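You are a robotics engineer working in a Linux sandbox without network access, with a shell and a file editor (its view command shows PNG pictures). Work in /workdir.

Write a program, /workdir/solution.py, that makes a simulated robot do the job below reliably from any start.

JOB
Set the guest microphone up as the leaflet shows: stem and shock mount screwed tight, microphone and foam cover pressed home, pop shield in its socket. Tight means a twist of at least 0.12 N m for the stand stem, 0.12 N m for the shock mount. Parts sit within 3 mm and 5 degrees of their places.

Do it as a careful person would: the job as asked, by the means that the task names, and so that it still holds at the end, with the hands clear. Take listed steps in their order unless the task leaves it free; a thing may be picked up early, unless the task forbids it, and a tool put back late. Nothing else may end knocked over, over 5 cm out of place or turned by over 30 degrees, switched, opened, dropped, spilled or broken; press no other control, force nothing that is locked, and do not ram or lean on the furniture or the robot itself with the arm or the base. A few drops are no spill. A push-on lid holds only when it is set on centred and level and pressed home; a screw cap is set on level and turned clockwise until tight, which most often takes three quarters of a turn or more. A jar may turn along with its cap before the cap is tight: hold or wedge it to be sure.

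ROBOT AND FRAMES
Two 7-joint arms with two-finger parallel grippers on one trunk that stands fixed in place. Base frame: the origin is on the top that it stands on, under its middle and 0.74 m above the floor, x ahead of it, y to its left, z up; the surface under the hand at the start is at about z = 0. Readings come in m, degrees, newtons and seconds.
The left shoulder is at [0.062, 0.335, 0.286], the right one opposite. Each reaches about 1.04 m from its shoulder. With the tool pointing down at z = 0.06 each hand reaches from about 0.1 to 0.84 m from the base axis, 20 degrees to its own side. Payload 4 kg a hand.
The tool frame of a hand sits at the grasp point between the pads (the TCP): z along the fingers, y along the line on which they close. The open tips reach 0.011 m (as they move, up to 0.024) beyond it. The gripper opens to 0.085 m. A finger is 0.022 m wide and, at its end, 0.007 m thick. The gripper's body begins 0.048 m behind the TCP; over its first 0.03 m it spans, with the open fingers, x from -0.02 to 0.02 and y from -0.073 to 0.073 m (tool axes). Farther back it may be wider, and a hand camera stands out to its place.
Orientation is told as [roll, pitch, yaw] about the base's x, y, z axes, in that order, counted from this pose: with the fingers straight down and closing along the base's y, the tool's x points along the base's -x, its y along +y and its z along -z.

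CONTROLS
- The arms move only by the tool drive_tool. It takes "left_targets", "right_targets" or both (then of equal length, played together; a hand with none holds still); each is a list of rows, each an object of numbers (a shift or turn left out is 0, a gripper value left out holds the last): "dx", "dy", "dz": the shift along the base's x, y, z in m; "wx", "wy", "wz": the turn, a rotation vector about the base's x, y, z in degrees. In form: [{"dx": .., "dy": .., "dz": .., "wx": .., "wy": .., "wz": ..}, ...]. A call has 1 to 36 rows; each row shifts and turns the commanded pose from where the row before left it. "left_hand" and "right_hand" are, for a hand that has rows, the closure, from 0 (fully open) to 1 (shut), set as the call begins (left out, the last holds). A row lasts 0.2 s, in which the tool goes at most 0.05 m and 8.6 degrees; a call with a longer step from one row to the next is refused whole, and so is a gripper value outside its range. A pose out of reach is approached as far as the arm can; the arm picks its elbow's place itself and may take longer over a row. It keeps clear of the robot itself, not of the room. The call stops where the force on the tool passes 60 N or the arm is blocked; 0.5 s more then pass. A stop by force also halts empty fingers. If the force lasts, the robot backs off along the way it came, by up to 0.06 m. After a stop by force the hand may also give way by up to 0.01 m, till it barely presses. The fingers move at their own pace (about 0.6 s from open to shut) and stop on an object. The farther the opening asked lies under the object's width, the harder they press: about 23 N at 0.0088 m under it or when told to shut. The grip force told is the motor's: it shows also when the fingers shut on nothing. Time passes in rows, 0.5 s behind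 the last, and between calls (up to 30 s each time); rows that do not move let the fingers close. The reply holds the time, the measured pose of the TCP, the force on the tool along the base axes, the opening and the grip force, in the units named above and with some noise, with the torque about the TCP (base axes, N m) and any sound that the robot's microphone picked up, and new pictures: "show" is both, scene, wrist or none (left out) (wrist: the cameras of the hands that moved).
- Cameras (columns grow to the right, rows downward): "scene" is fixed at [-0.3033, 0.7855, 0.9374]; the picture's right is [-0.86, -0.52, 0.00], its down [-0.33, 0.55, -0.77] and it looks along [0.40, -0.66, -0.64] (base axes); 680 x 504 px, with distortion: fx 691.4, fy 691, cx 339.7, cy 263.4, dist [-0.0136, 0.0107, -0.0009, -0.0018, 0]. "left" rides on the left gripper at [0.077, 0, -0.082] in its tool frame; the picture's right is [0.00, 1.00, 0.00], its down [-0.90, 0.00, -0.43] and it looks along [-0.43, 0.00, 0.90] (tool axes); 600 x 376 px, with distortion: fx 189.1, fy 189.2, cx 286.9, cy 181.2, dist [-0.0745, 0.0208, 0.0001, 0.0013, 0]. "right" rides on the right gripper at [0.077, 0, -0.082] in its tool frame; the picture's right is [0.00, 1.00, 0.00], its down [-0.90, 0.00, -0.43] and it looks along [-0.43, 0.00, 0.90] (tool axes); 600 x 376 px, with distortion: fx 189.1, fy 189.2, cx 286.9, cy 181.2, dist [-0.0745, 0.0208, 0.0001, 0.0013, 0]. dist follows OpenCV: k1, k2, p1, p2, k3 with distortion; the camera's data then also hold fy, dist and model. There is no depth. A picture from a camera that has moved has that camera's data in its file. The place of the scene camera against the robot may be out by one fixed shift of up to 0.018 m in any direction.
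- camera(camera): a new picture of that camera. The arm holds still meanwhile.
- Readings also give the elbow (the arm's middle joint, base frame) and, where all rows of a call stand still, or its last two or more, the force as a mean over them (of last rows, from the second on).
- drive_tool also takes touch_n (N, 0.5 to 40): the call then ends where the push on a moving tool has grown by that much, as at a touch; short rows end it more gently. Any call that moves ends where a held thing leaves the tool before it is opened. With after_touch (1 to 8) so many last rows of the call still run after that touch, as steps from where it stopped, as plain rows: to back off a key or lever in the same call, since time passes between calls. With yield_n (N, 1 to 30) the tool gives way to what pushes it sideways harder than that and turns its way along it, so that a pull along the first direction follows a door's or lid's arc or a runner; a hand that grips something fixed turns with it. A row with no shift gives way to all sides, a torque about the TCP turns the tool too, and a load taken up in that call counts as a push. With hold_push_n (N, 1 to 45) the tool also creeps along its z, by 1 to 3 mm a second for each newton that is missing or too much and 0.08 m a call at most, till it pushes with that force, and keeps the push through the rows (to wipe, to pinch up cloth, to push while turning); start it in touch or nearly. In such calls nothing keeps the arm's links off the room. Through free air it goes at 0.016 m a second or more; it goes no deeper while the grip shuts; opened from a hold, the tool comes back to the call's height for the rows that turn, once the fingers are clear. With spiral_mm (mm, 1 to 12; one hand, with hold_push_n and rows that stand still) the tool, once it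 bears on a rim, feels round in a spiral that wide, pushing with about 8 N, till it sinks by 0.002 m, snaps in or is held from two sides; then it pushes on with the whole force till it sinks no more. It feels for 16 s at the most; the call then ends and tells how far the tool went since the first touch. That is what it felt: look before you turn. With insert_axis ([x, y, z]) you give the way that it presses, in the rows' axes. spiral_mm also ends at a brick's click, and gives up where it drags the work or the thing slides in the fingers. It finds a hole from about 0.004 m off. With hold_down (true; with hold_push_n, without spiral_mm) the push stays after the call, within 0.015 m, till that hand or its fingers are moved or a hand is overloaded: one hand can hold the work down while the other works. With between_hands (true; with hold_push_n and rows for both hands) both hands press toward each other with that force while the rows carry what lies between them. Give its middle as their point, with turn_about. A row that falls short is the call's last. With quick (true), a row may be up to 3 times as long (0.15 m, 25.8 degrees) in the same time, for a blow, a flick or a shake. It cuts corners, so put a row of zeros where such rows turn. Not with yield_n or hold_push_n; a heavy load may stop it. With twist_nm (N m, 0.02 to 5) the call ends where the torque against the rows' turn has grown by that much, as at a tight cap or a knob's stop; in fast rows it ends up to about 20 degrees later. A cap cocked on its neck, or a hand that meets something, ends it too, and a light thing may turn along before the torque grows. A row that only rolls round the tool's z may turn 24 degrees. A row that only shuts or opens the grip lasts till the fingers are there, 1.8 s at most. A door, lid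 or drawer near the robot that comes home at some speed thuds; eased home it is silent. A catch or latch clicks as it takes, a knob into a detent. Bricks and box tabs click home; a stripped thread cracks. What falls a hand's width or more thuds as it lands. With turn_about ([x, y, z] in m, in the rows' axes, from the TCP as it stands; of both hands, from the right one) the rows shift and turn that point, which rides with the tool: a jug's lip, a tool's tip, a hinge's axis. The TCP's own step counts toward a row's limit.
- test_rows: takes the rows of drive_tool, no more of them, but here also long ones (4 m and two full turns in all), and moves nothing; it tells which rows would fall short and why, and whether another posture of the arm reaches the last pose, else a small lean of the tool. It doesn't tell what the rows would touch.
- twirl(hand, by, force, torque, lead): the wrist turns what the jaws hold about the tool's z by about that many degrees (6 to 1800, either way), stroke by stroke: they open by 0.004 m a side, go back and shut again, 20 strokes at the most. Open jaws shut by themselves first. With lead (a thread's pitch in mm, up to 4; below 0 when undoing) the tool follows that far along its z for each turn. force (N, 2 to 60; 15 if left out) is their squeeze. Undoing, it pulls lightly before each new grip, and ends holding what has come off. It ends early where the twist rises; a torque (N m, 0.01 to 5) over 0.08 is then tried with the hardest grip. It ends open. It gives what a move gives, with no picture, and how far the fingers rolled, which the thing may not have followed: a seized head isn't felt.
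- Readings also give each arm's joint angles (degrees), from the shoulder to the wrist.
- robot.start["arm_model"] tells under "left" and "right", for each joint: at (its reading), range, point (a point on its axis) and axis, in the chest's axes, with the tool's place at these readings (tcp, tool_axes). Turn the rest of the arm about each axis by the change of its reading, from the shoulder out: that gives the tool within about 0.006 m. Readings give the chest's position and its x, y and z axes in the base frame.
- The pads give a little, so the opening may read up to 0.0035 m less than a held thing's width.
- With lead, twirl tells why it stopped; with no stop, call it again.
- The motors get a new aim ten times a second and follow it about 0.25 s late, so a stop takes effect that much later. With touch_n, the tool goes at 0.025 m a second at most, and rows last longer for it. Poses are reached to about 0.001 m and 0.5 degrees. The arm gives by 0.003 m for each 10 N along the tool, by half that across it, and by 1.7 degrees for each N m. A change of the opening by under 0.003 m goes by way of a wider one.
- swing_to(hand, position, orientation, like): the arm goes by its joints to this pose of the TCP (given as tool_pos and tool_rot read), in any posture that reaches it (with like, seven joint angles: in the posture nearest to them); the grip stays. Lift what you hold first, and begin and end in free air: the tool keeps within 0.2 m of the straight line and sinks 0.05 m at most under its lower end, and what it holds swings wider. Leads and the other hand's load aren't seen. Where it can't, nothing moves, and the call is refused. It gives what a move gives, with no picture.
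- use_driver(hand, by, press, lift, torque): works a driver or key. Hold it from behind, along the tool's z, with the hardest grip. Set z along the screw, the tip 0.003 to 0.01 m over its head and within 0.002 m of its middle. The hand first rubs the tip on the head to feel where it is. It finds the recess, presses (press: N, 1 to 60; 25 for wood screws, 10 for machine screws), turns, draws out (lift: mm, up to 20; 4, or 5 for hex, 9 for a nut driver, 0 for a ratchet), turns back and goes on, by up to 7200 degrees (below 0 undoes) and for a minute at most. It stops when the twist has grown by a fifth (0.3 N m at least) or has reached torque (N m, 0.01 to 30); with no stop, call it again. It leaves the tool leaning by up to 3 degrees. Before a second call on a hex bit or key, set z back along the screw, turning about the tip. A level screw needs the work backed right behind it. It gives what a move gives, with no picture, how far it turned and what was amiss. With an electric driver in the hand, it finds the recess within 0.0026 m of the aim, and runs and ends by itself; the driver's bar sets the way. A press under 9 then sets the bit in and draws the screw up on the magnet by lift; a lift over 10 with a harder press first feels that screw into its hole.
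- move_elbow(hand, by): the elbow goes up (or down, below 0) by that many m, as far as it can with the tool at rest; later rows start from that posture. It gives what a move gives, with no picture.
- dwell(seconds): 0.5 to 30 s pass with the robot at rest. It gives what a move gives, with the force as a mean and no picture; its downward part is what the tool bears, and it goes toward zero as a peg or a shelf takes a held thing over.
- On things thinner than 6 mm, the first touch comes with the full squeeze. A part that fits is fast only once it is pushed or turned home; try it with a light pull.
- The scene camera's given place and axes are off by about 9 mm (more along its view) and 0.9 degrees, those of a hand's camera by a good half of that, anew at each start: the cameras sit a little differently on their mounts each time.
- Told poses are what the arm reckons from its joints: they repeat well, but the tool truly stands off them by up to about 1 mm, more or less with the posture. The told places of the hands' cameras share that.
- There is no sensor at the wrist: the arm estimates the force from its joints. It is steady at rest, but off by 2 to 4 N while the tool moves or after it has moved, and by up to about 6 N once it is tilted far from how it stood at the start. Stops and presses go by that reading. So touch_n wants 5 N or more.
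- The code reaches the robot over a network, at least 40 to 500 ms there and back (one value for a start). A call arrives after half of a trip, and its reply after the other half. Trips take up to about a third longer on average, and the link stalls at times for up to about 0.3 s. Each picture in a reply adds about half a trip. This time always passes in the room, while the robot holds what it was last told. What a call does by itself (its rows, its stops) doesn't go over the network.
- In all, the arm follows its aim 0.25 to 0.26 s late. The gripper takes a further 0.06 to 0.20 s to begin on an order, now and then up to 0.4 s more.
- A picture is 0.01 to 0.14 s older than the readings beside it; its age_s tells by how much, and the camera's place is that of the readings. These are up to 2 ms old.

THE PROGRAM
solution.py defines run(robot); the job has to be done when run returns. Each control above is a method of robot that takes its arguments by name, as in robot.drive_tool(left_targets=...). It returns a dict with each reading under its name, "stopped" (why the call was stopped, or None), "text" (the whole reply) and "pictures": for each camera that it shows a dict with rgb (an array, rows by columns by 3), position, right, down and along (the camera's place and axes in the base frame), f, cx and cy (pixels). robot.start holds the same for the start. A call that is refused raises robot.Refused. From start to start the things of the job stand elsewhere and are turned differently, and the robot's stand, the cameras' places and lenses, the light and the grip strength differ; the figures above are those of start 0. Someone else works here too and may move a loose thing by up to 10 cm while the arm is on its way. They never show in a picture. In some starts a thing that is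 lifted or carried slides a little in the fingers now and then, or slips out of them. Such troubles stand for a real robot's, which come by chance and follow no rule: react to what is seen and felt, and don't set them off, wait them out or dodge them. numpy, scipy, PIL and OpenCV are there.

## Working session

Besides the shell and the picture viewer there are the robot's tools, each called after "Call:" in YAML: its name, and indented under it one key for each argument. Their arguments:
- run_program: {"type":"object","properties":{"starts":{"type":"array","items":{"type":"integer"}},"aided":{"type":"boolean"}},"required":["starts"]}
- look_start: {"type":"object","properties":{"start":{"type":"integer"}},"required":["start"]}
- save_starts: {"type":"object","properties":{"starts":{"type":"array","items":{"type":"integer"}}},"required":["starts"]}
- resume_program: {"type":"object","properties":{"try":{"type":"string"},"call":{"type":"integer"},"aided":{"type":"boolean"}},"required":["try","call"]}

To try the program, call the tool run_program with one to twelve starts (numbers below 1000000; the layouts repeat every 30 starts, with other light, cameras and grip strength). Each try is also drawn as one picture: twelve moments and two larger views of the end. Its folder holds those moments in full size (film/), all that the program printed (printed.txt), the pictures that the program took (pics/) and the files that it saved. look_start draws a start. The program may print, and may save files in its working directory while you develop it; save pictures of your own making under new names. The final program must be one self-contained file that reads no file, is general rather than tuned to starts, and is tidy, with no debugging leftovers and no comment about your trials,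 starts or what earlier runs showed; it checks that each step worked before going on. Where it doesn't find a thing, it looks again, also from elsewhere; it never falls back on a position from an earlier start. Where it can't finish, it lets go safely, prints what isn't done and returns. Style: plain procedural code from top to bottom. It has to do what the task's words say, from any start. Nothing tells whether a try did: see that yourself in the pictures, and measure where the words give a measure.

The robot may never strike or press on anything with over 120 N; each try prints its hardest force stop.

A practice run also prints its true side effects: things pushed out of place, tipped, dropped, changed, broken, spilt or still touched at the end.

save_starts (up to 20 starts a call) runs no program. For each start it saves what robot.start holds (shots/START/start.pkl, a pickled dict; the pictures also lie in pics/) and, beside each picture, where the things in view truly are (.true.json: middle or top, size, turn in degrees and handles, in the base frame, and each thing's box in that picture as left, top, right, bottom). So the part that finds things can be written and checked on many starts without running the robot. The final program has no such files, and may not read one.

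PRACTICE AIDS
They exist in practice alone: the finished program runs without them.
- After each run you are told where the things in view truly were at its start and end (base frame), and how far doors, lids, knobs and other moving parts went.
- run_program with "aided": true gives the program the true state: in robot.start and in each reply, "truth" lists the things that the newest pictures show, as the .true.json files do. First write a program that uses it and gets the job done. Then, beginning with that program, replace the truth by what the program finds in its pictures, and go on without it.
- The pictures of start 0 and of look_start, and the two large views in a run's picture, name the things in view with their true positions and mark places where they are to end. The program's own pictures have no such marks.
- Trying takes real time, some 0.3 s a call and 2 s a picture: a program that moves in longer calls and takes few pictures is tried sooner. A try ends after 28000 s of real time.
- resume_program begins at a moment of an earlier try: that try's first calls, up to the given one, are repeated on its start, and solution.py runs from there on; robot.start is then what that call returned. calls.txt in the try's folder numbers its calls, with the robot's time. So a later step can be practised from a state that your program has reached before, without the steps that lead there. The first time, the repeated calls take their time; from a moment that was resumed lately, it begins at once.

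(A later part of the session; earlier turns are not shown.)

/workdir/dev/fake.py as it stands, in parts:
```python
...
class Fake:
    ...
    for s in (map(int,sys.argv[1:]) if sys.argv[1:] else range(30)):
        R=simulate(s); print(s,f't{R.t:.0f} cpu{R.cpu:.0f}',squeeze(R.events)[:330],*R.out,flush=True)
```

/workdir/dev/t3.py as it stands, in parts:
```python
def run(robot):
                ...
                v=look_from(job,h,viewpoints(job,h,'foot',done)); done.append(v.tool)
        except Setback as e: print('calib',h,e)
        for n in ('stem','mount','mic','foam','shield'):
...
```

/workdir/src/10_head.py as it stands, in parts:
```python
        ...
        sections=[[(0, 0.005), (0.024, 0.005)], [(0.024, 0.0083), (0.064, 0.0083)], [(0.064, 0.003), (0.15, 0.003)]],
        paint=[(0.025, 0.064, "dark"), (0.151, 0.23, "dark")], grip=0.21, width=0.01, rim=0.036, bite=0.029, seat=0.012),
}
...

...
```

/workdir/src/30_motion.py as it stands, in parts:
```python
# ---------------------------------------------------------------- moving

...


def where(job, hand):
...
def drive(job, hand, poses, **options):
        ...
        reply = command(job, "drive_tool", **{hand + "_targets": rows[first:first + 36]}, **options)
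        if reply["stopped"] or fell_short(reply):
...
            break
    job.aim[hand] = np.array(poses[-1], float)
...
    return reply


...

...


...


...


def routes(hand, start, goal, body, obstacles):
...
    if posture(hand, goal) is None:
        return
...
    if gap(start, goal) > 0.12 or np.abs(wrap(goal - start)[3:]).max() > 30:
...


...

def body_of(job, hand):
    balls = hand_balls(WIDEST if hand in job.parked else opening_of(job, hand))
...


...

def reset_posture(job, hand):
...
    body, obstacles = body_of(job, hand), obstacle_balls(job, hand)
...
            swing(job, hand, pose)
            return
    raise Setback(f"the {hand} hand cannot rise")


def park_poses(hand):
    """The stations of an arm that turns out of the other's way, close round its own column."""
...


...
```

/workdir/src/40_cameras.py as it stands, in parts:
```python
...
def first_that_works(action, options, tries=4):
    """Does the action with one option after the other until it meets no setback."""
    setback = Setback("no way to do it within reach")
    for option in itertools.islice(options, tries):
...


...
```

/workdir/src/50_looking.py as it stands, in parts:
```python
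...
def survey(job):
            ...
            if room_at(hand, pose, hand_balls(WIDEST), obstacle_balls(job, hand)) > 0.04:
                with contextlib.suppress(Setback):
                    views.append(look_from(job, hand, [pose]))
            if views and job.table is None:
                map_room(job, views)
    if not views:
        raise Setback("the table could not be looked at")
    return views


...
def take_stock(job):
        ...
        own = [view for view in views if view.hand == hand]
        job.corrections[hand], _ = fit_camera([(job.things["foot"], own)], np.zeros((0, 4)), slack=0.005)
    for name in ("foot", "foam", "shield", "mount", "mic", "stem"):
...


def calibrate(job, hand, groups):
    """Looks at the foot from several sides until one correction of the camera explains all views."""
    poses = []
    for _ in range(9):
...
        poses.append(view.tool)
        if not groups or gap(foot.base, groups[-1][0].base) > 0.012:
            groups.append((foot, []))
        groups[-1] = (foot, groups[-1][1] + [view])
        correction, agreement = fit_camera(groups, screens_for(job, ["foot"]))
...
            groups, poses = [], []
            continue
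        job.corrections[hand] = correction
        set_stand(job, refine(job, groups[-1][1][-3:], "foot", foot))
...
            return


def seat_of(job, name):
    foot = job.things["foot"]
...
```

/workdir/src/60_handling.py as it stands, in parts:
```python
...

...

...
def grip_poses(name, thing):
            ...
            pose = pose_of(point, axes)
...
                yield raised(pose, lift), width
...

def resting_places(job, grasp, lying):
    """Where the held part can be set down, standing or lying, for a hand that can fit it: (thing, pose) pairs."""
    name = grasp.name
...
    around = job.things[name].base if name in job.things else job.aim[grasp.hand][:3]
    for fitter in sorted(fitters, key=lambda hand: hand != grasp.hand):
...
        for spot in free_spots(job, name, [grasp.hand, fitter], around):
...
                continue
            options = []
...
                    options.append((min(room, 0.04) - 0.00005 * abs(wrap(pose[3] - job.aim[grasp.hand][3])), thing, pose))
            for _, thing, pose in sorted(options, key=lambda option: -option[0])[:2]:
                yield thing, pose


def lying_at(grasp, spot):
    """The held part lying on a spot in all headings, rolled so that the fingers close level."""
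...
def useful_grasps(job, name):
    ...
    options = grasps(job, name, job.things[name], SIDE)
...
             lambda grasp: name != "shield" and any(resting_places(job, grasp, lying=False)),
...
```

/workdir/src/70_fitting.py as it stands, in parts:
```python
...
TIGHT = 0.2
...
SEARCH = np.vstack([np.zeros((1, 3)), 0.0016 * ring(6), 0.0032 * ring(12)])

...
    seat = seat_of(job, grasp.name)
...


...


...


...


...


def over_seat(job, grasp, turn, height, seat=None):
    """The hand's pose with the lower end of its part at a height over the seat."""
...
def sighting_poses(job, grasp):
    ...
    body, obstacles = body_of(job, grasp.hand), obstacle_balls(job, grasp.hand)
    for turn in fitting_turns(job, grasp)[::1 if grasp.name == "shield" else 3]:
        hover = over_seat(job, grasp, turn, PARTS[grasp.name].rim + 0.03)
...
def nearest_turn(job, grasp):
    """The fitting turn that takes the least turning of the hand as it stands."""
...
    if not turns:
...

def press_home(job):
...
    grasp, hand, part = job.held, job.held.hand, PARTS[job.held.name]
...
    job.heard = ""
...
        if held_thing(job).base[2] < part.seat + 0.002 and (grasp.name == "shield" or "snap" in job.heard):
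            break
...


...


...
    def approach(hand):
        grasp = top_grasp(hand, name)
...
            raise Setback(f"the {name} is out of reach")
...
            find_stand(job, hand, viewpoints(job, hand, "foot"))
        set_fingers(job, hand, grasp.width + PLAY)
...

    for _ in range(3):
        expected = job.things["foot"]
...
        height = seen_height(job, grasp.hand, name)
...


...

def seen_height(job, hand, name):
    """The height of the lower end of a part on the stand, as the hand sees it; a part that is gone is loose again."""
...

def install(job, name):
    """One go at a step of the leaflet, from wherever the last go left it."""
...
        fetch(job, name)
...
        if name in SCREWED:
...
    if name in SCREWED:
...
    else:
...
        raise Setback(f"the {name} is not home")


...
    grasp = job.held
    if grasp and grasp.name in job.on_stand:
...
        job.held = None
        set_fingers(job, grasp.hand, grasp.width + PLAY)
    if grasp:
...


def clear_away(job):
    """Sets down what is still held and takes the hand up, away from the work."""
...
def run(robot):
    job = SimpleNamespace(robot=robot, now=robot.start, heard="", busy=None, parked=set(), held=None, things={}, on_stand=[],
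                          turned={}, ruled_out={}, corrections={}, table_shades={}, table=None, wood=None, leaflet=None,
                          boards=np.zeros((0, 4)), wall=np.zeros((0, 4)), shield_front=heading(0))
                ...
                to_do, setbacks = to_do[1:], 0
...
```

```bash
cd /workdir
python - <<'E'
s=open('src/30_motion.py').read()
a=s.index('def within_reach'); b=s.index('def body_of')
new='''def station_of(hand, pose):
    """A pose as the arm sees it: the wrist's bearing, distance and height from the shoulder, and the hand's angles."""
    wrist = backed_off(pose, WRIST_TO_TCP)[:3] - shoulder(hand)
    return np.array([bearing(wrist), np.hypot(wrist[0], wrist[1]), wrist[2], (pose[3] - bearing(wrist)) % 360, *pose[4:]])


def pose_at(hand, station):
    """The pose at a station, which is first drawn into the arm's range."""
    pan, out, z, yaw, lean, roll = station
    out = np.clip(out, np.sqrt(max(0.2551**2 - z**2, 0.0901**2)), np.sqrt(max(0.7219**2 - z**2, 0.01)))
    return backed_off([*(shoulder(hand) + out * heading(pan) + z * UP), wrap(pan + yaw), lean, roll], -WRIST_TO_TCP)


def poses_between(hand, a, b):
    """Poses from one station to another, the first left out."""
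    count = int(np.linalg.norm((b - a) * [0.0175 * max(a[1], b[1]), 1, 1, 0.004, 0.005, 0.005]) / 0.03) + 1
    return [pose_at(hand, station) for station in np.linspace(a, b, count + 1)[1:]]


def routes(hand, start, goal, body, obstacles):
    """Free routes to the goal, as poses: the roomy, plain and low ones first."""
    if posture(hand, goal) is None:
        return
    a, b = station_of(hand, start), station_of(hand, goal)
    ends = [(pose, max(room_at(hand, pose, body, obstacles), 0), lowest(body, pose)) for pose in (start, goal)]
    least = min(a[2], b[2])
    if gap(start, goal) > 0.12 or np.abs(wrap(goal - start)[3:]).max() > 30:
        least = max(station[2] + CRUISE - low for station, (_, _, low) in zip((a, b), ends))
    for margin in (0.035, 0.015):
        free = functools.partial(way_is_free, hand, body, obstacles, ends, margin)
        plain = ([a, raised(a, max(z - a[2], 0)), raised(b, max(z - b[2], 0)), b] for z in np.arange(least, least + 0.4, 0.05))
        for stations in itertools.chain(filter(free, plain), detours(a, b, free, 150 if margin > 0.02 else 1500)):
            poses = [start] + [pose for pair in zip(stations, stations[1:]) for pose in poses_between(hand, *pair)]
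            yield [start] + [step for here, there in zip(poses, poses[1:]) if np.abs(here - there).max() > 1e-6
                             for step in straight(here, there, 0.04)[1:]]


def way_is_free(hand, body, obstacles, ends, margin, stations):
    """Whether the way through the stations keeps a margin; near its ends a route may be as tight and low as they are."""
    for pair in zip(stations, stations[1:]):
        for pose in poses_between(hand, *pair):
            needed, floor = margin, CRUISE - 0.03
            for end, room, low in ends:
                away = gap(pose, end) + 0.001 * np.abs(wrap(pose - end)[3:]).sum()
                needed, floor = min(needed, room - 0.003 + 0.25 * away), min(floor, low - 0.003 + 0.25 * away)
            if lowest(body, pose) < floor or room_at(hand, pose, body, obstacles) < max(needed, -0.002):
                return False
    return True


def detours(a, b, free, tries):
    """Stations from a to b, found by growing a tree of free steps from each end until the two can be joined."""
    scale = np.array([0.008, 1, 1, 0.0015, 0.005, 0.005])
    random = np.random.default_rng(0)
    trees = [[[a]], [[b]]]
    for attempt in range(tries):
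        own, other = trees[attempt % 2], trees[1 - attempt % 2]
        aim = random.uniform([-140, 0.1, 0.05, 20, -30, -10], [140, 0.7, 0.5, 340, 30, 10])
        path = min(own, key=lambda path: np.linalg.norm((path[-1] - aim) * scale))
        step = path[-1] + random.uniform(0.02, 0.15) * unit((aim - path[-1]) * scale) / scale
        if free([path[-1], step]):
            own.append(path + [step])
            onward = min(other, key=lambda path: np.linalg.norm((path[-1] - step) * scale))
            if free([step, onward[-1]]):
                stations = (own[-1] + onward[::-1])[::-1 if attempt % 2 else 1]
                kept = [0]
                while kept[-1] < len(stations) - 1:
                    kept.append(next((k for k in range(len(stations) - 1, kept[-1] + 1, -1)
                                      if free([stations[kept[-1]], stations[k]])), kept[-1] + 1))
                yield [stations[k] for k in kept]
                return


'''
s=s[:a]+new+s[b:]
a=s.index('def reset_posture'); b=s.index('def park_poses')
s=s[:a]+'''def reset_posture(job, hand):
    """Rises to where there is room and untwists an arm whose elbow has wandered."""
    body, obstacles = body_of(job, hand), obstacle_balls(job, hand)
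    here = station_of(hand, job.aim[hand])
    here[2] = max(here[2], 0.36 + 0.4 * max(body[:, 2].max() - 0.03, 0))
    home = np.array([here[0], 0.25, here[2], here[3], 0, 0])
    for pose in poses_between(hand, here, home):
        if room_at(hand, pose, body, obstacles) > 0.055:
            travel(job, hand, pose, reset=False)
            swing(job, hand, pose)
            return
    raise Setback(f"the {hand} hand cannot rise")


'''+s[b:]
s=s.replace('''# ---------------------------------------------------------------- moving

''','''# ---------------------------------------------------------------- moving

CRUISE = 0.085

''',1)
s=s.replace('''        if reply["stopped"] or fell_short(reply) or "hold_push_n" in options:
            job.aim[hand] = where(job, hand)
            return reply
    job.aim[hand] = np.array(poses[-1], float)
    return reply
''','''        if reply["stopped"] or fell_short(reply):
            poses = [where(job, hand)]
            break
    job.aim[hand] = np.array(poses[-1], float)
    if job.held and opening_of(job, job.held.hand) < job.held.width - 0.005:
        raise Slip(f"the {job.held.name} slipped out of the fingers")
    return reply
''')
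open('src/30_motion.py','w').write(s)

s=open('src/10_head.py').read()
s=s.replace('grip=0.202','grip=0.21')
s+='''

class Slip(Exception):
    """The held part has left the fingers."""
'''
open('src/10_head.py','w').write(s)

s=open('src/50_looking.py').read()
s=s.replace("slack=0.001)","slack=0.005)")
a=s.index('def calibrate'); b=s.index('def seat_of')
s=s[:a]+'''def calibrate(job, hand, groups):
    """Looks at the foot from several sides until one correction of the camera explains all views."""
    poses = []
    for _ in range(9):
        foot, view = find_stand(job, hand, viewpoints(job, hand, "foot", poses, above=0.05 if poses else 0.14))
        poses.append(view.tool)
        if not groups or gap(foot.base, groups[-1][0].base) > 0.012:
            groups.append((foot, []))
        groups[-1] = (foot, groups[-1][1] + [view])
        correction, agreement = fit_camera(groups, screens_for(job, ["foot"]))
        if agreement < 0.7:
            groups, poses = [], []
            continue
        job.corrections[hand] = correction
        set_stand(job, refine(job, groups[-1][1][-3:], "foot", foot))
        if len(groups[-1][1]) >= 3 and len(poses) >= 4:
            return


'''+s[b:]
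open('src/50_looking.py','w').write(s)

s=open('src/60_handling.py').read()
s=s.replace('''        if by_disc:
            point -= (height - DISC_HEIGHT) * (thing.axes[:, 2] + axes[:, 2])
''','')
s=s.replace('''            lift = max(support + 0.004 - lowest(fingers, pose), 0)
            if lift < 0.0175:''','''            lift = max(support + 0.002 - lowest(fingers, pose), 0)
            if lift < 0.018:''')
s=s.replace('''def still_held(job):
    return opening_of(job, job.held.hand) > job.held.width - 0.005


def check_grip(job):
    if not still_held(job):
        raise Setback(f"the {job.held.name} slipped out of the fingers")


''','')
s=s.replace("    check_grip(job)\n","")
a=s.index('def resting_places'); b=s.index('def lying_at')
s=s[:a]+'''def resting_places(job, grasp, lying):
    """Where the held part can be set down, standing or lying, for a hand that can fit it: (thing, pose) pairs."""
    name = grasp.name
    obstacles = {hand: obstacle_balls(job, hand, leave_out=[name]) for hand in SIDE}
    fitters = [hand for hand in SIDE if can_fit(job, top_grasp(hand, name), margin=0.008)] or [grasp.hand]
    around = job.things[name].base if name in job.things else job.aim[grasp.hand][:3]
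    for fitter in sorted(fitters, key=lambda hand: hand != grasp.hand):
        from_above = top_grasp(fitter, name)
        for spot in free_spots(job, name, [grasp.hand, fitter], around):
            standing = [thing_at(spot, yaw) for yaw in range(0, 360, 20)]
            if not any(room_to_work(from_above, pose_for(from_above, thing), obstacles[fitter]) > 0.02 for thing in standing):
                continue
            options = []
            for thing in lying_at(grasp, spot) if lying else standing:
                pose, around_hand = pose_for(grasp, thing), obstacles[grasp.hand]
                room = min(room_to_work(grasp, pose, around_hand), room_between(balls_of(name, thing), around_hand))
                if room > 0.012 and lowest(hand_balls(grasp.width), pose) > 0.001:
                    options.append((min(room, 0.04) - 0.00005 * abs(wrap(pose[3] - job.aim[grasp.hand][3])), thing, pose))
            for _, thing, pose in sorted(options, key=lambda option: -option[0])[:2]:
                yield thing, pose


'''+s[b:]
s=s.replace("tests = [lambda grasp: can_fit(job, grasp, either_way=False), lambda grasp: can_fit(job, grasp),",
 "tests = [lambda grasp: can_fit(job, grasp, margin=0.005, either_way=False), lambda grasp: can_fit(job, grasp, margin=0.005),")
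s=s.replace("PLAY = 0.018","PLAY = 0.016")
open('src/60_handling.py','w').write(s)

s=open('src/70_fitting.py').read()
a=s.index('def fitting_turns'); b=s.index('def over_seat')
s=s[:a]+'''def rooms_at_seat(job, grasp, turns):
    """The hand's room with its part on the seat, for each of some turns about the vertical."""
    seat = seat_of(job, grasp.name)
    obstacles = obstacle_balls(job, grasp.hand, leave_out=[grasp.name] + job.on_stand * (grasp.name != "shield"))
    return {turn: room_to_work(grasp, pose_for(grasp, seat, turn), obstacles) for turn in turns}


def awkwardness(job, grasp, turn):
    """How far a turn at the seat is from the hand as it stands, and from the middle of the wrist's range."""
    pose = pose_for(grasp, seat_of(job, grasp.name), turn)
    return 0.1 * abs(posture(grasp.hand, pose).joints[6]) + 0.05 * abs(wrap(pose[3] - job.aim[grasp.hand][3]))


def fitting_turns(job, grasp, margin=0.0, either_way=True):
    """Turns about the vertical with which the hand can bring its part to the seat, the best first."""
    if grasp.name == "shield":
        rooms = rooms_at_seat(job, grasp, (0, 180) if either_way else (0,))
        return [turn for turn in rooms if rooms[turn] > margin - 0.001 and slant_of(pose_for(grasp, seat_of(job, "shield"))) < 65]
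    rooms = rooms_at_seat(job, grasp, range(0, 360, 10) if slant_of(pose_for(grasp, seat_of(job, grasp.name))) < 55 else ())
    return sorted((turn for turn in rooms if rooms[turn] > 0.008 + margin),
                  key=lambda turn: awkwardness(job, grasp, turn) - 1000 * min(rooms[turn], 0.04))


def can_fit(job, grasp, margin=0.0, either_way=True):
    return bool(fitting_turns(job, grasp, margin, either_way))


def strokes(job, grasp):
    """Turns at the seat from which the hand can go on clockwise, each with how far; the best first."""
    rooms = rooms_at_seat(job, grasp, range(0, 360, 10))
    sweeps = {turn: next((sweep for sweep in range(0, 170, 10) if rooms[(turn - sweep) % 360] < 0.016), 170) - 10 for turn in rooms}
    turns = sorted((turn for turn in sweeps if sweeps[turn] >= 40), key=lambda turn: awkwardness(job, grasp, turn) - sweeps[turn])
    return [(turn, sweeps[turn]) for turn in turns]


'''+s[b:]
s=s.replace("for turn, _ in fitting_turns(job, grasp)[::2]:","for turn in fitting_turns(job, grasp)[::1 if grasp.name == \"shield\" else 3]:")
s=s.replace("turns = [turn for turn, _ in fitting_turns(job, grasp)]","turns = fitting_turns(job, grasp)")
s=s.replace("        check_grip(job)\n","")
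a=s.index('def press_home'); b=s.index('def seen_height')
s=s[:a]+'''def press_home(job):
    """Pushes the held part down until it snaps in or stands firm, and lets go. Tells whether it snapped."""
    grasp, hand, part = job.held, job.held.hand, PARTS[job.held.name]
    deepest = job.aim[hand][2] - held_thing(job).base[2] + part.seat - (0.006 if grasp.name == "shield" else 0.014)
    job.heard = ""
    for push in (7, 11) if grasp.name == "shield" else (12, 18, 26):
        drive(job, hand, straight(job.aim[hand], raised(job.aim[hand], deepest - job.aim[hand][2]), 0.0012), touch_n=push)
        if held_thing(job).base[2] < part.seat + 0.002 and (grasp.name == "shield" or "snap" in job.heard):
            break
    leave_on_stand(job)
    return "snap" in job.heard


def leave_on_stand(job):
    job.things[job.held.name] = seat_of(job, job.held.name)
    let_go(job, job.held)


def hover_over(job, name):
    """Brings a hand just over a part on the stand; gives its grasp, turn and stroke, and the part's height."""
    def approach(hand):
        grasp = top_grasp(hand, name)
        ways = strokes(job, grasp) if name in SCREWED else [(turn, 0) for turn in fitting_turns(job, grasp)]
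        if not ways:
            raise Setback(f"the {name} is out of reach")
        if hand != job.busy:
            find_stand(job, hand, viewpoints(job, hand, "foot"))
        set_fingers(job, hand, grasp.width + PLAY)
        travel(job, hand, backed_off(over_seat(job, grasp, ways[0][0], PARTS[name].rim), clearing(grasp)))
        return grasp, *ways[0]

    for _ in range(3):
        expected = job.things["foot"]
        grasp, turn, sweep = first_that_works(approach, sorted(SIDE, key=lambda hand: hand != job.busy))
        height = seen_height(job, grasp.hand, name)
        if gap(job.things["foot"].base, expected.base) < 0.005:
            return grasp, turn, sweep, height
    raise Setback("the stand keeps moving")


def screw_tight(job, name):
    """Turns the part that sits on its stud clockwise, in strokes that keep clear of everything, until it is tight."""
    grasp, turn, sweep, _ = hover_over(job, name)
    hand, stops = grasp.hand, 0
    try:
        for _ in range(2200 // sweep + 2):
            left = max(THREAD - job.turned.get(name, 0), 0) / 360 * PITCH
            start = over_seat(job, grasp, turn, PARTS[name].seat + left)
            roll_back(job, hand, start[3])
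            move(job, hand, start, 0.015)
            reply = command(job, "twirl", hand=hand, by=sweep, force=20, torque=TIGHT, lead=1000 * PITCH)
            job.turned[name] = job.turned.get(name, 0) + reply["fingers rolled"]
            stops = stops + 1 if "torque asked for" in (reply["stopped"] or "") else 0
            if stops >= 2 and abs(wrap(start[3] - job.aim[hand][3])) < 30:
                return
        raise Setback(f"the {name} does not get tight")
    finally:
        let_go(job, grasp)


def roll_back(job, hand, yaw):
    """Turns the upright hand about its own axis to a yaw."""
    turn = wrap(yaw - job.aim[hand][3])
    follow(job, hand, list(np.linspace(job.aim[hand], job.aim[hand] + [0, 0, 0, turn, 0, 0], int(abs(turn) / 14) + 2)))


def grip_again(job, name):
    """Takes hold again of a part that is on the stand but not yet home."""
    grasp, turn, _, height = hover_over(job, name)
    settle(job, grasp.hand, over_seat(job, grasp, turn, height))
    set_fingers(job, grasp.hand, 0)
    job.held = grasp
    del job.things[name]


'''+s[b:]
a=s.index('def install'); b=s.index('def clear_away')
s=s[:a]+'''def install(job, name):
    """One go at a step of the leaflet, from wherever the last go left it."""
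    if name not in job.on_stand:
        job.turned[name] = 0
        fetch(job, name)
        feel_in(job, *line_up(job))
        if name in SCREWED:
            leave_on_stand(job)
    elif name not in SCREWED:
        grip_again(job, name)
    if name in SCREWED:
        screw_tight(job, name)
        felt_home = job.turned[name] > 0.85 * THREAD
    else:
        felt_home = press_home(job)
    if seen_height(job, job.busy, name) > PARTS[name].seat + (0.006 if felt_home else 0.003):
        raise Setback(f"the {name} is not home")


def regain_footing(job, slipped):
    """After a setback: notes where a part that has left the fingers is to be sought, and gets the hand clear."""
    grasp = job.held
    if grasp and grasp.name in job.on_stand:
        leave_on_stand(job)
    elif slipped:
        job.things[grasp.name] = thing_at(middle_of(grasp.name, held_thing(job)) * [1, 1, 0])
        job.held = None
        set_fingers(job, grasp.hand, grasp.width + PLAY)
    if grasp:
        move(job, grasp.hand, raised(job.aim[grasp.hand], 0.02), 0.01)


'''+s[b:]
s=s.replace('''    with contextlib.suppress(Setback):
        if job.held:
            set_down(job)
    with contextlib.suppress(Setback):
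        if job.busy:''','''    with contextlib.suppress(Setback):
        try:
            if job.held:
                set_down(job)
        except Slip:
            job.held = None
    with contextlib.suppress(Setback, Slip):
        if job.busy:''')
s=s.replace('''            except Setback as setback:
                setbacks += 1
                with contextlib.suppress(Setback):
                    regain_footing(job)
                if setbacks == 8:
                    raise
    except Setback as setback:''','''            except (Setback, Slip) as setback:
                setbacks += 1
                with contextlib.suppress(Setback, Slip):
                    regain_footing(job, isinstance(setback, Slip))
                if setbacks == 10:
                    raise
    except (Setback, Slip) as setback:''')
s=s.replace("ruled_out={},","turned={}, ruled_out={},")
s=s.replace("PITCH = 0.0015","PITCH, THREAD = 0.0015, 1440")
open('src/70_fitting.py','w').write(s)
E
sed -i 's/grip_on_stand/hover_over grip_again/; s/except Setback as e/except (Setback,Slip) as e/' dev/trace.py
sed -i "s/except G\['Setback'\] as e/except (G['Setback'],G['Slip']) as e/" dev/fake.py
cat > dev/par.sh <<'E'
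#!/bin/bash
# par.sh script args... : split args over two processes
export OMP_NUM_THREADS=1 OPENBLAS_NUM_THREADS=1; s=$1; shift; A=(); B=(); k=0
for x in "$@"; do if ((k++%2)); then B+=($x); else A+=($x); fi; done
cd /workdir/dev; timeout ${T:-560} python $s "${A[@]}" > /tmp/a.txt 2>&1 & timeout ${T:-560} python $s "${B[@]}" > /tmp/b.txt 2>&1; wait; cat /tmp/a.txt /tmp/b.txt
E
chmod +x dev/par.sh; python dev/build.py final; python dev/lint.py | grep -v 'unused local'; dev/par.sh fake.py $(seq 0 29) | sort -n | sed 's/t://g'
```

```text
1763 lines
unused globals ['run']
long lines 16
0 t583 cpu4 stemR0 mountR0 micL15 foamL15 shieldR0
1 t574 cpu4 stemR0 mountR0 micL15 foamR0 shieldR0
2 t495 cpu5 stemR0 mountR0 micR0 foamR0 shieldR0
3 t556 cpu4 stemR0 mountR0 micL15 foamL0 shieldR0
4 t615 cpu4 stemL0 mountR0 micR0 foamL0 shieldR0
5 t556 cpu4 stemR45 mountR15 micR15 foamR0 shieldR0
6 t519 cpu4 stemR0 mountR15 micR47 foamR0 shieldR0
7 t550 cpu4 stemL15 mountL0 micL15 foamL0 shieldR0
8 t563 cpu4 stemR0 mountR0 micL15 foamL0 shieldR0
9 t693 cpu7 stemL15 mountL30 micR0 foamR0 shieldR15
10 t541 cpu5 stemL0 mountR0 micR0 foamR0 shieldL0
11 t599 cpu5 stemR0 mountR0 micL21 s micL0 foamL0 shieldR0
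12 t533 cpu4 stemR0 mountR15 micL0 foamL0 shieldL0
13 t543 cpu4 stemL0 mountL0 micL15 foamR0 shieldR0
14 t565 cpu4 stemR15 mountR0 micL0 foamL0 shieldR0
15 t706 cpu5 stemL15 mountL15 micL15 foamR0 shieldL0
16 t619 cpu5 stemR15 mountL0 micR0 foamL0 shieldR0
17 t567 cpu4 stemR15 mountL0 micL0 foamL15 shieldR0
18 t593 cpu4 stemR0 mountR0 micL15 foamL0 shieldR0
19 t516 cpu4 stemL0 mountL0 micL0 foamL0 shieldR0
20 t599 cpu4 stemL0 mountR15 micL30 foamL0 shieldR0
21 t563 cpu4 stemR0 mountR0 micL15 foamR0 shieldR0
22 t574 cpu5 stemL0 mountR0 micR0 foamR0 shieldL15
23 t594 cpu4 stemR0 mountL30 micL0 foamR0 shieldR0
24 t617 cpu4 stemL0 mountR0 micR0 foamL0 shieldR0
25 t586 cpu5 stemL0 mountL0 micR0 foamL0 shieldR0
26 t680 cpu24 stemR15 s stemR45 mountR15 s mountL52 micL0 foamL15 shieldR0
27 t519 cpu4 stemL0 mountL30 micL0 foamL15 shieldL0
28 t546 cpu4 stemR0 mountL15 micL0 foamL0 shieldL0
29 t552 cpu4 stemR0 mountR0 micL15 foamL0 shieldR0
```

```bash
cd /workdir && cat > dev/f3.py <<'E'
from fake import *
import os
name=os.environ.get('P','shield'); order=list(g.PARTS)[1:]
for L in map(int,sys.argv[1:]):
  for rep in range(int(os.environ.get('N',2))):
    rng=np.random.default_rng(L*10+rep); st=dict(done=False,at=rng.uniform(0.02,0.22)); 
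    def drop(R,n):
        if st['done'] or n!=name or R.travelled<st['at']: return False
        c=g.middle_of(n,R.world[n])*[1,1,0]; job=R.job
        obs=G['obstacle_balls'](job,'left',leave_out=[n])
        for k in range(200):
            yaw=rng.uniform(0,360); p=c+np.r_[rng.normal(0,0.04+k*0.001,2),0]
            t=g.thing_at(p+g.thickness_of(n)*g.UP-g.heading(yaw)*g.length_of(n)/2,yaw,90)
            b=g.balls_of(n,t)
            if g.room_between(b,obs)>-0.003 and b[:,0].min()>0 and ((b[:,:3]-job.leaflet.base)@job.leaflet.axes)[:,0].max()<0: break
        R.world[n]=t; st['done']=True; st['pose']=(p.round(2)[:2].tolist(),round(yaw)); return True
    R=simulate(L,drop=drop,done=order[:order.index(name)],edit=lambda w,S:None) if name=='shield' else simulate(L,drop=drop,done=order[:order.index(name)]+order[order.index(name)+1:][:0])
    print(L,rep,st.get('pose'),f'cpu{R.cpu:.0f}',squeeze(R.events).replace('t:','')[:150],'FAIL' if R.out else '',flush=True)
E
dev/par.sh f3.py $(seq 0 29) | sort -n | sed 's/!travel:the shield slipped out/DROP/; s/no way to do it within/noway/g'
```

```text
                    ~~~~~~^^^^^^^^^^^
                    ~~~~~~^^^^^^^^^^^
           ^^^^^
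           ^^^^^
      ~~~~~~~~^^^^^^^^^^^^^^^^^^^^^^^^^^^^^^^^^^^^^^^^^^^^^^^^^^^^^^^^^^^^^^^^^
      ~~~~~~~~^^^^^^^^^^^^^^^^^^^^^^^^^^^^^^^^^^^^^^^^^^^^^^^^^^^^^^^^^^^^^^^^^
    G['run'](R); R.out=out; R.cpu=time.process_time()-t0; return R
    G['run'](R); R.out=out; R.cpu=time.process_time()-t0; return R
    R=simulate(L,drop=drop,done=order[:order.index(name)],edit=lambda w,S:None) if name=='shield' else simulate(L,drop=drop,done=order[:order.index(name)]+order[order.index(name)+1:][:0])
    R=simulate(L,drop=drop,done=order[:order.index(name)],edit=lambda w,S:None) if name=='shield' else simulate(L,drop=drop,done=order[:order.index(name)]+order[order.index(name)+1:][:0])
    fetch(job, name)
    fetch(job, name)
    follow(job, hand, poses)
    follow(job, hand, poses)
    install(job, to_do[0])
    install(job, to_do[0])
    r=G['orig'][n](job,*a,**k)
    r=G['orig'][n](job,*a,**k)
    r=G['orig'][n](job,*a,**k)
    r=G['orig'][n](job,*a,**k)
    r=G['orig'][n](job,*a,**k)
    r=G['orig'][n](job,*a,**k)
    r=G['orig'][n](job,*a,**k)
    r=G['orig'][n](job,*a,**k)
    reply = drive(job, hand, poses)
    reply = drive(job, hand, poses)
    return action(option)
    return action(option)
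    return action(option)
    return action(option)
    return first_that_works(look, handiest(job, job.things[name].base))
    return first_that_works(look, handiest(job, job.things[name].base))
    return first_that_works(look, poses)
    return first_that_works(look, poses)
    return look_from(job, hand, viewpoints(job, hand, name, earlier, above))
    return look_from(job, hand, viewpoints(job, hand, name, earlier, above))
    return reply
    return reply
    take(job, name, locate(job, name))
    take(job, name, locate(job, name))
    travel(job, hand, pose)
    travel(job, hand, pose)
    view = look_at(job, name, earlier, above=(0.05, 0.22, 0.05)[len(earlier)])
    view = look_at(job, name, earlier, above=(0.05, 0.22, 0.05)[len(earlier)])
    ~~~~~^^^^^^^^^^^
    ~~~~~^^^^^^^^^^^
    ~~~~~~^^^^^^^^^^^^^^^^^
    ~~~~~~^^^^^^^^^^^^^^^^^
    ~~~~~~^^^^^^^^^^^^^^^^^^
    ~~~~~~^^^^^^^^^^^^^^^^^^
    ~~~~~~~^^^^^^^^^^^^^^^
    ~~~~~~~^^^^^^^^^^^^^^^
    ~~~~~~~~^^^
    ~~~~~~~~^^^
  File "/workdir/dev/f3.py", line 17, in <module>
  File "/workdir/dev/f3.py", line 17, in <module>
  File "/workdir/dev/fake.py", line 79, in f
  File "/workdir/dev/fake.py", line 79, in f
  File "/workdir/dev/fake.py", line 79, in f
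  File "/workdir/dev/fake.py", line 79, in f
  File "/workdir/dev/fake.py", line 79, in f
  File "/workdir/dev/fake.py", line 79, in f
  File "/workdir/dev/fake.py", line 79, in f
  File "/workdir/dev/fake.py", line 79, in f
  File "/workdir/dev/fake.py", line 90, in simulate
  File "/workdir/dev/fake.py", line 90, in simulate
  File "/workdir/src/30_motion.py", line 208, in travel
  File "/workdir/src/30_motion.py", line 208, in travel
  File "/workdir/src/30_motion.py", line 57, in drive
  File "/workdir/src/30_motion.py", line 57, in drive
  File "/workdir/src/30_motion.py", line 78, in follow
  File "/workdir/src/30_motion.py", line 78, in follow
  File "/workdir/src/40_cameras.py", line 86, in first_that_works
  File "/workdir/src/40_cameras.py", line 86, in first_that_works
  File "/workdir/src/40_cameras.py", line 86, in first_that_works
  File "/workdir/src/40_cameras.py", line 86, in first_that_works
  File "/workdir/src/40_cameras.py", line 94, in look
  File "/workdir/src/40_cameras.py", line 94, in look
  File "/workdir/src/40_cameras.py", line 96, in look_from
  File "/workdir/src/40_cameras.py", line 96, in look_from
  File "/workdir/src/50_looking.py", line 120, in look
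  File "/workdir/src/50_looking.py", line 120, in look
  File "/workdir/src/50_looking.py", line 121, in look_at
  File "/workdir/src/50_looking.py", line 121, in look_at
  File "/workdir/src/50_looking.py", line 133, in locate
  File "/workdir/src/50_looking.py", line 133, in locate
  File "/workdir/src/60_handling.py", line 203, in fetch
  File "/workdir/src/60_handling.py", line 203, in fetch
  File "/workdir/src/70_fitting.py", line 207, in install
  File "/workdir/src/70_fitting.py", line 207, in install
  File "/workdir/src/70_fitting.py", line 260, in run
  File "/workdir/src/70_fitting.py", line 260, in run
0 0 ([0.26, -0.51], 137) cpu2 shieldR0 DROP shieldR0 s shieldR0 s shieldR45 
Traceback (most recent call last):
Traceback (most recent call last):
UnboundLocalError: cannot access local variable 'reply' where it is not associated with a value
UnboundLocalError: cannot access local variable 'reply' where it is not associated with a value
```

```bash
cd /workdir && python - <<'E'
s=open('src/30_motion.py').read()
s=s.replace('''            yield [start] + [step for here, there in zip(poses, poses[1:]) if np.abs(here - there).max() > 1e-6
                             for step in straight(here, there, 0.04)[1:]]
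''','''            yield [start] + [step for pair in zip(poses, poses[1:]) for step in straight(*pair, 0.04)[1:]]
''')
s=s.replace('''        plain = ([a, raised(a, max(z - a[2], 0)), raised(b, max(z - b[2], 0)), b] for z in np.arange(least, least + 0.4, 0.05))
''','''        plain = ([a] + [raised(end, z - end[2]) for end in (a, b) if z > end[2] + 0.002] + [b]
                 for z in np.arange(least, least + 0.4, 0.05))
''')
open('src/30_motion.py','w').write(s)
E
dev/par.sh f3.py $(seq 0 29) | sort -n | sed 's/!travel:the shield slipped out/DROP/; s/no way to do it within/noway/g' | cut -c1-170
```

```text
0 0 ([0.26, -0.51], 137) cpu2 shieldR0 DROP shieldR0 s shieldR0 s shieldR45 
0 1 ([0.37, -0.33], 94) cpu1 shieldR0 DROP shield !take:noway shield !take:noway shield !take:noway sh FAIL
1 0 ([0.24, -0.36], 185) cpu1 shieldR0 DROP shield !take:noway shield !take:noway shield !take:noway sh FAIL
1 1 ([0.18, -0.6], 47) cpu9 shieldR0 DROP shieldR0 s shieldR0 s shieldR0 s shieldR0 s shieldR0 s !fetch:the shield could not b shieldR0 s shieldR0 s shi FAIL
2 0 ([0.22, -0.47], 141) cpu1 shieldR0 DROP shield !take:noway shield !take:noway shield !take:noway sh FAIL
2 1 ([0.31, -0.29], 5) cpu1 shieldR0 DROP shield !take:noway shield !take:noway shield !take:noway sh FAIL
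3 0 ([0.36, -0.42], 282) cpu19 shieldR0 DROP shieldR0 s shieldR0 s shieldR0 s shield !travel:no free way for the riR0 s shieldR0 s !fetch:the shield could  
3 1 ([0.34, -0.24], 244) cpu19 shieldR0 DROP shieldR0 s shieldR0 s shield !travel:no free way for the riR0 s shieldR0 s shieldR45 
4 0 ([0.21, -0.42], 122) cpu1 shieldR0 DROP shield !take:noway shield !take:noway shield !take:noway sh FAIL
4 1 ([0.21, -0.34], 334) cpu2 shieldR0 DROP shield !take:noway shield !take:noway shield !take:noway sh FAIL
5 0 ([0.36, -0.06], 260) cpu1 shieldR0 DROP shield !take:noway shield !take:noway shield !take:noway sh FAIL
5 1 ([0.24, 0.01], 206) cpu10 shieldR0 DROP shieldL0 s shieldL0 s shieldL0 s shieldR0 s shieldR0 s !fetch:the shield could not b shieldR0 s shieldR0 s shi FAIL
6 0 ([0.31, -0.12], 311) cpu1 shieldL0 DROP shield !take:noway shield !take:noway shield !take:noway sh FAIL
6 1 ([0.25, -0.21], 278) cpu1 shieldL0 DROP shield !take:noway shield !take:noway shield !take:noway sh FAIL
7 0 ([0.26, -0.14], 163) cpu1 shieldR0 DROP shield !take:noway shield !take:noway shield !take:noway sh FAIL
7 1 ([0.25, -0.18], 57) cpu12 shieldR0 DROP shieldL0 s shieldL0 s shieldL0 s shieldL0 s shieldL0 s !fetch:the shield could not b shieldL0 s shieldL0 s shi FAIL
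8 0 ([0.36, -0.26], 279) cpu3 shieldR0 DROP shieldR0 s shieldR0 s shieldR0 s shieldR0 s shieldR0 s !fetch:the shield could not b shieldR0 s shieldR60 
8 1 ([0.33, -0.39], 275) cpu2 shieldR0 DROP shieldL0 s shieldL0 s shieldL60 
9 0 ([0.19, -0.04], 157) cpu9 shieldL15 DROP shieldL0 s shieldL0 s shieldL0 s shieldL0 s shieldL0 s !fetch:the shield could not b shieldL0 s shieldL0 s sh FAIL
9 1 ([0.11, -0.1], 198) cpu2 shieldL15 DROP shield !take:noway shield !take:noway shield !take:noway s FAIL
10 0 ([0.3, 0.01], 351) cpu10 shieldL0 DROP shieldL0 s shieldL0 s shieldL0 s shieldL0 s shieldR0 s !fetch:the shield could not b shieldR0 s shieldR0 s shi FAIL
10 1 ([0.29, 0.03], 129) cpu8 shieldL0 DROP shieldL0 s shieldR0 s shieldR0 s shieldR0 s shieldR0 s !fetch:the shield could not b shieldR0 s shieldR0 s shi FAIL
11 0 ([0.32, -0.08], 184) cpu1 shieldR0 DROP shieldL45 
11 1 ([0.39, -0.22], 276) cpu1 shieldR0 DROP shieldR0 s shieldL45 
12 0 ([0.17, -0.0], 208) cpu13 shieldR0 DROP shieldR0 s shieldR0 s shieldR0 s shieldR0 s shieldR0 s !fetch:the shield could not b shieldR0 s shieldR0 s shi FAIL
12 1 ([0.26, 0.03], 214) cpu13 shieldR0 DROP shieldR0 s shieldR0 s shieldR0 s shieldR0 s shieldR0 s !fetch:the shield could not b shieldR0 s shieldR0 s shi FAIL
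13 0 ([0.38, -0.48], 271) cpu1 shieldR0 DROP shieldR45 
13 1 ([0.22, -0.37], 339) cpu1 shieldR0 DROP shield !take:noway shield !take:noway shield !take:noway sh FAIL
14 0 ([0.32, -0.3], 224) cpu9 shieldR0 DROP shieldR0 s shieldR0 s shieldR0 s shieldR0 s shieldR0 s !fetch:the shield could not b shieldR0 s shieldR0 s shi FAIL
14 1 ([0.31, -0.28], 55) cpu10 shieldR0 DROP shieldL0 s shieldL0 s shieldL0 s shieldL0 s shieldL0 s !fetch:the shield could not b shieldL0 s shieldL0 s shi FAIL
15 0 ([0.08, -0.03], 66) cpu31 shieldL0 DROP shieldL0 s shieldL0 s shieldL0 s shieldL0 s shieldL0 s !fetch:the shield could not b shieldL0 s shieldL0 s shi FAIL
15 1 ([0.14, 0.0], 49) cpu1 shieldL0 DROP shield !take:noway shield !take:noway shield !take:noway sh FAIL
16 0 ([0.34, -0.46], 354) cpu1 shieldR0 DROP shield !take:noway shield !take:noway shield !take:noway sh FAIL
16 1 ([0.31, -0.45], 260) cpu2 shieldR0 DROP shieldL45 s shieldL45 
17 0 ([0.28, -0.12], 65) cpu2 shieldR0 DROP shieldL0 s shieldL0 s shieldL0 s shieldL0 s shieldL0 s !fetch:the shield could not b shieldL0 s shieldL60 
17 1 ([0.25, -0.14], 293) cpu1 shieldR0 DROP shield !take:noway shield !take:noway shield !take:noway sh FAIL
18 0 ([0.21, -0.33], 346) cpu1 shieldR0 DROP shield !take:noway shield !take:noway shield !take:noway sh FAIL
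18 1 ([0.22, -0.28], 207) cpu9 shieldR0 DROP shieldL0 s shieldL0 s shieldL0 s shieldL0 s shieldL0 s !fetch:the shield could not b shieldL0 s shieldL0 s shi FAIL
19 0 ([0.33, -0.35], 46) cpu15 shieldR0 DROP shieldL45 s shieldL45 s shieldL45 s shieldL45 s shieldL45 s !fetch:the shield could not b shieldL45 s shieldL4 FAIL
19 1 ([0.31, -0.3], 93) cpu1 shieldR0 DROP shield !take:noway shield !take:noway shield !take:noway sh FAIL
20 0 ([0.21, -0.29], 243) cpu40 shieldR0 DROP shieldL0 s shieldL0 s shieldL0 s shieldL0 s shieldL0 s !fetch:the shield could not b shieldL0 s shieldL0 s shi FAIL
20 1 ([0.22, -0.26], 193) cpu38 shieldR0 DROP shieldL0 s shieldL0 s shieldL0 s shieldL0 s shieldL0 s !fetch:the shield could not b shieldL0 s shieldL0 s shi FAIL
21 0 ([0.33, -0.47], 166) cpu2 shieldR0 DROP shieldR0 s shieldR0 s shieldR0 s shieldR45 
21 1 ([0.36, -0.47], 276) cpu2 shieldR0 DROP shieldR0 s shieldR0 s shieldR0 s shieldR45 
22 0 ([0.2, -0.11], 306) cpu3 shieldL15 DROP shieldL0 s shieldL0 s shieldR0 s shieldR0 s shieldR0 s !fetch:the shield could not b shieldR60 
22 1 ([0.24, -0.15], 108) cpu2 shieldL15 DROP shieldL0 s shieldR0 s shieldR0 s shieldR0 s shieldR60 
23 0 ([0.29, -0.17], 336) cpu3 shieldR0 DROP shieldL45 
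23 1 ([0.24, 0.01], 198) cpu13 shieldR0 DROP shieldR45 s shieldR0 s shieldR0 s shieldR0 s shieldR0 s !fetch:the shield could not b shieldR0 s shieldR0 s sh FAIL
24 0 ([0.31, -0.41], 333) cpu0 shieldR0 DROP shield !take:noway shield !take:noway shield !take:noway sh FAIL
24 1 ([0.38, -0.54], 91) cpu9 shieldR0 DROP shieldR0 s shieldR0 s shieldR0 s shieldR0 s shieldR0 s !fetch:the shield could not b shieldR0 s shieldR0 s shi FAIL
25 0 ([0.41, -0.29], 98) cpu1 shieldR0 DROP shieldL45 
25 1 ([0.27, -0.23], 52) cpu1 shieldR0 DROP shieldL45 
26 0 ([0.4, -0.32], 249) cpu1 shieldR0 DROP shieldR0 s shieldL45 
26 1 ([0.34, -0.42], 272) cpu1 shieldR0 DROP shield !take:noway shield !take:noway shield !take:noway sh FAIL
27 0 ([0.29, -0.07], 49) cpu2 shieldR0 DROP shieldL0 s shieldL60 
27 1 ([0.24, -0.09], 184) cpu1 shieldR0 DROP shield !take:noway shield !take:noway shield !take:noway sh FAIL
28 0 ([0.39, -0.07], 262) cpu2 shieldR0 DROP shieldL45 
28 1 ([0.31, -0.08], 326) cpu12 shieldR0 DROP shieldR0 s shieldR0 s shieldR0 s shieldR0 s shieldR0 s !fetch:the shield could not b shieldR0 s shieldR0 s shi FAIL
29 0 ([0.34, -0.38], 96) cpu0 shieldR0 DROP shield !take:noway shield !take:noway shield !take:noway sh FAIL
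29 1 ([0.29, -0.33], 126) cpu2 shieldR0 DROP shieldL45 s shieldL60 
```

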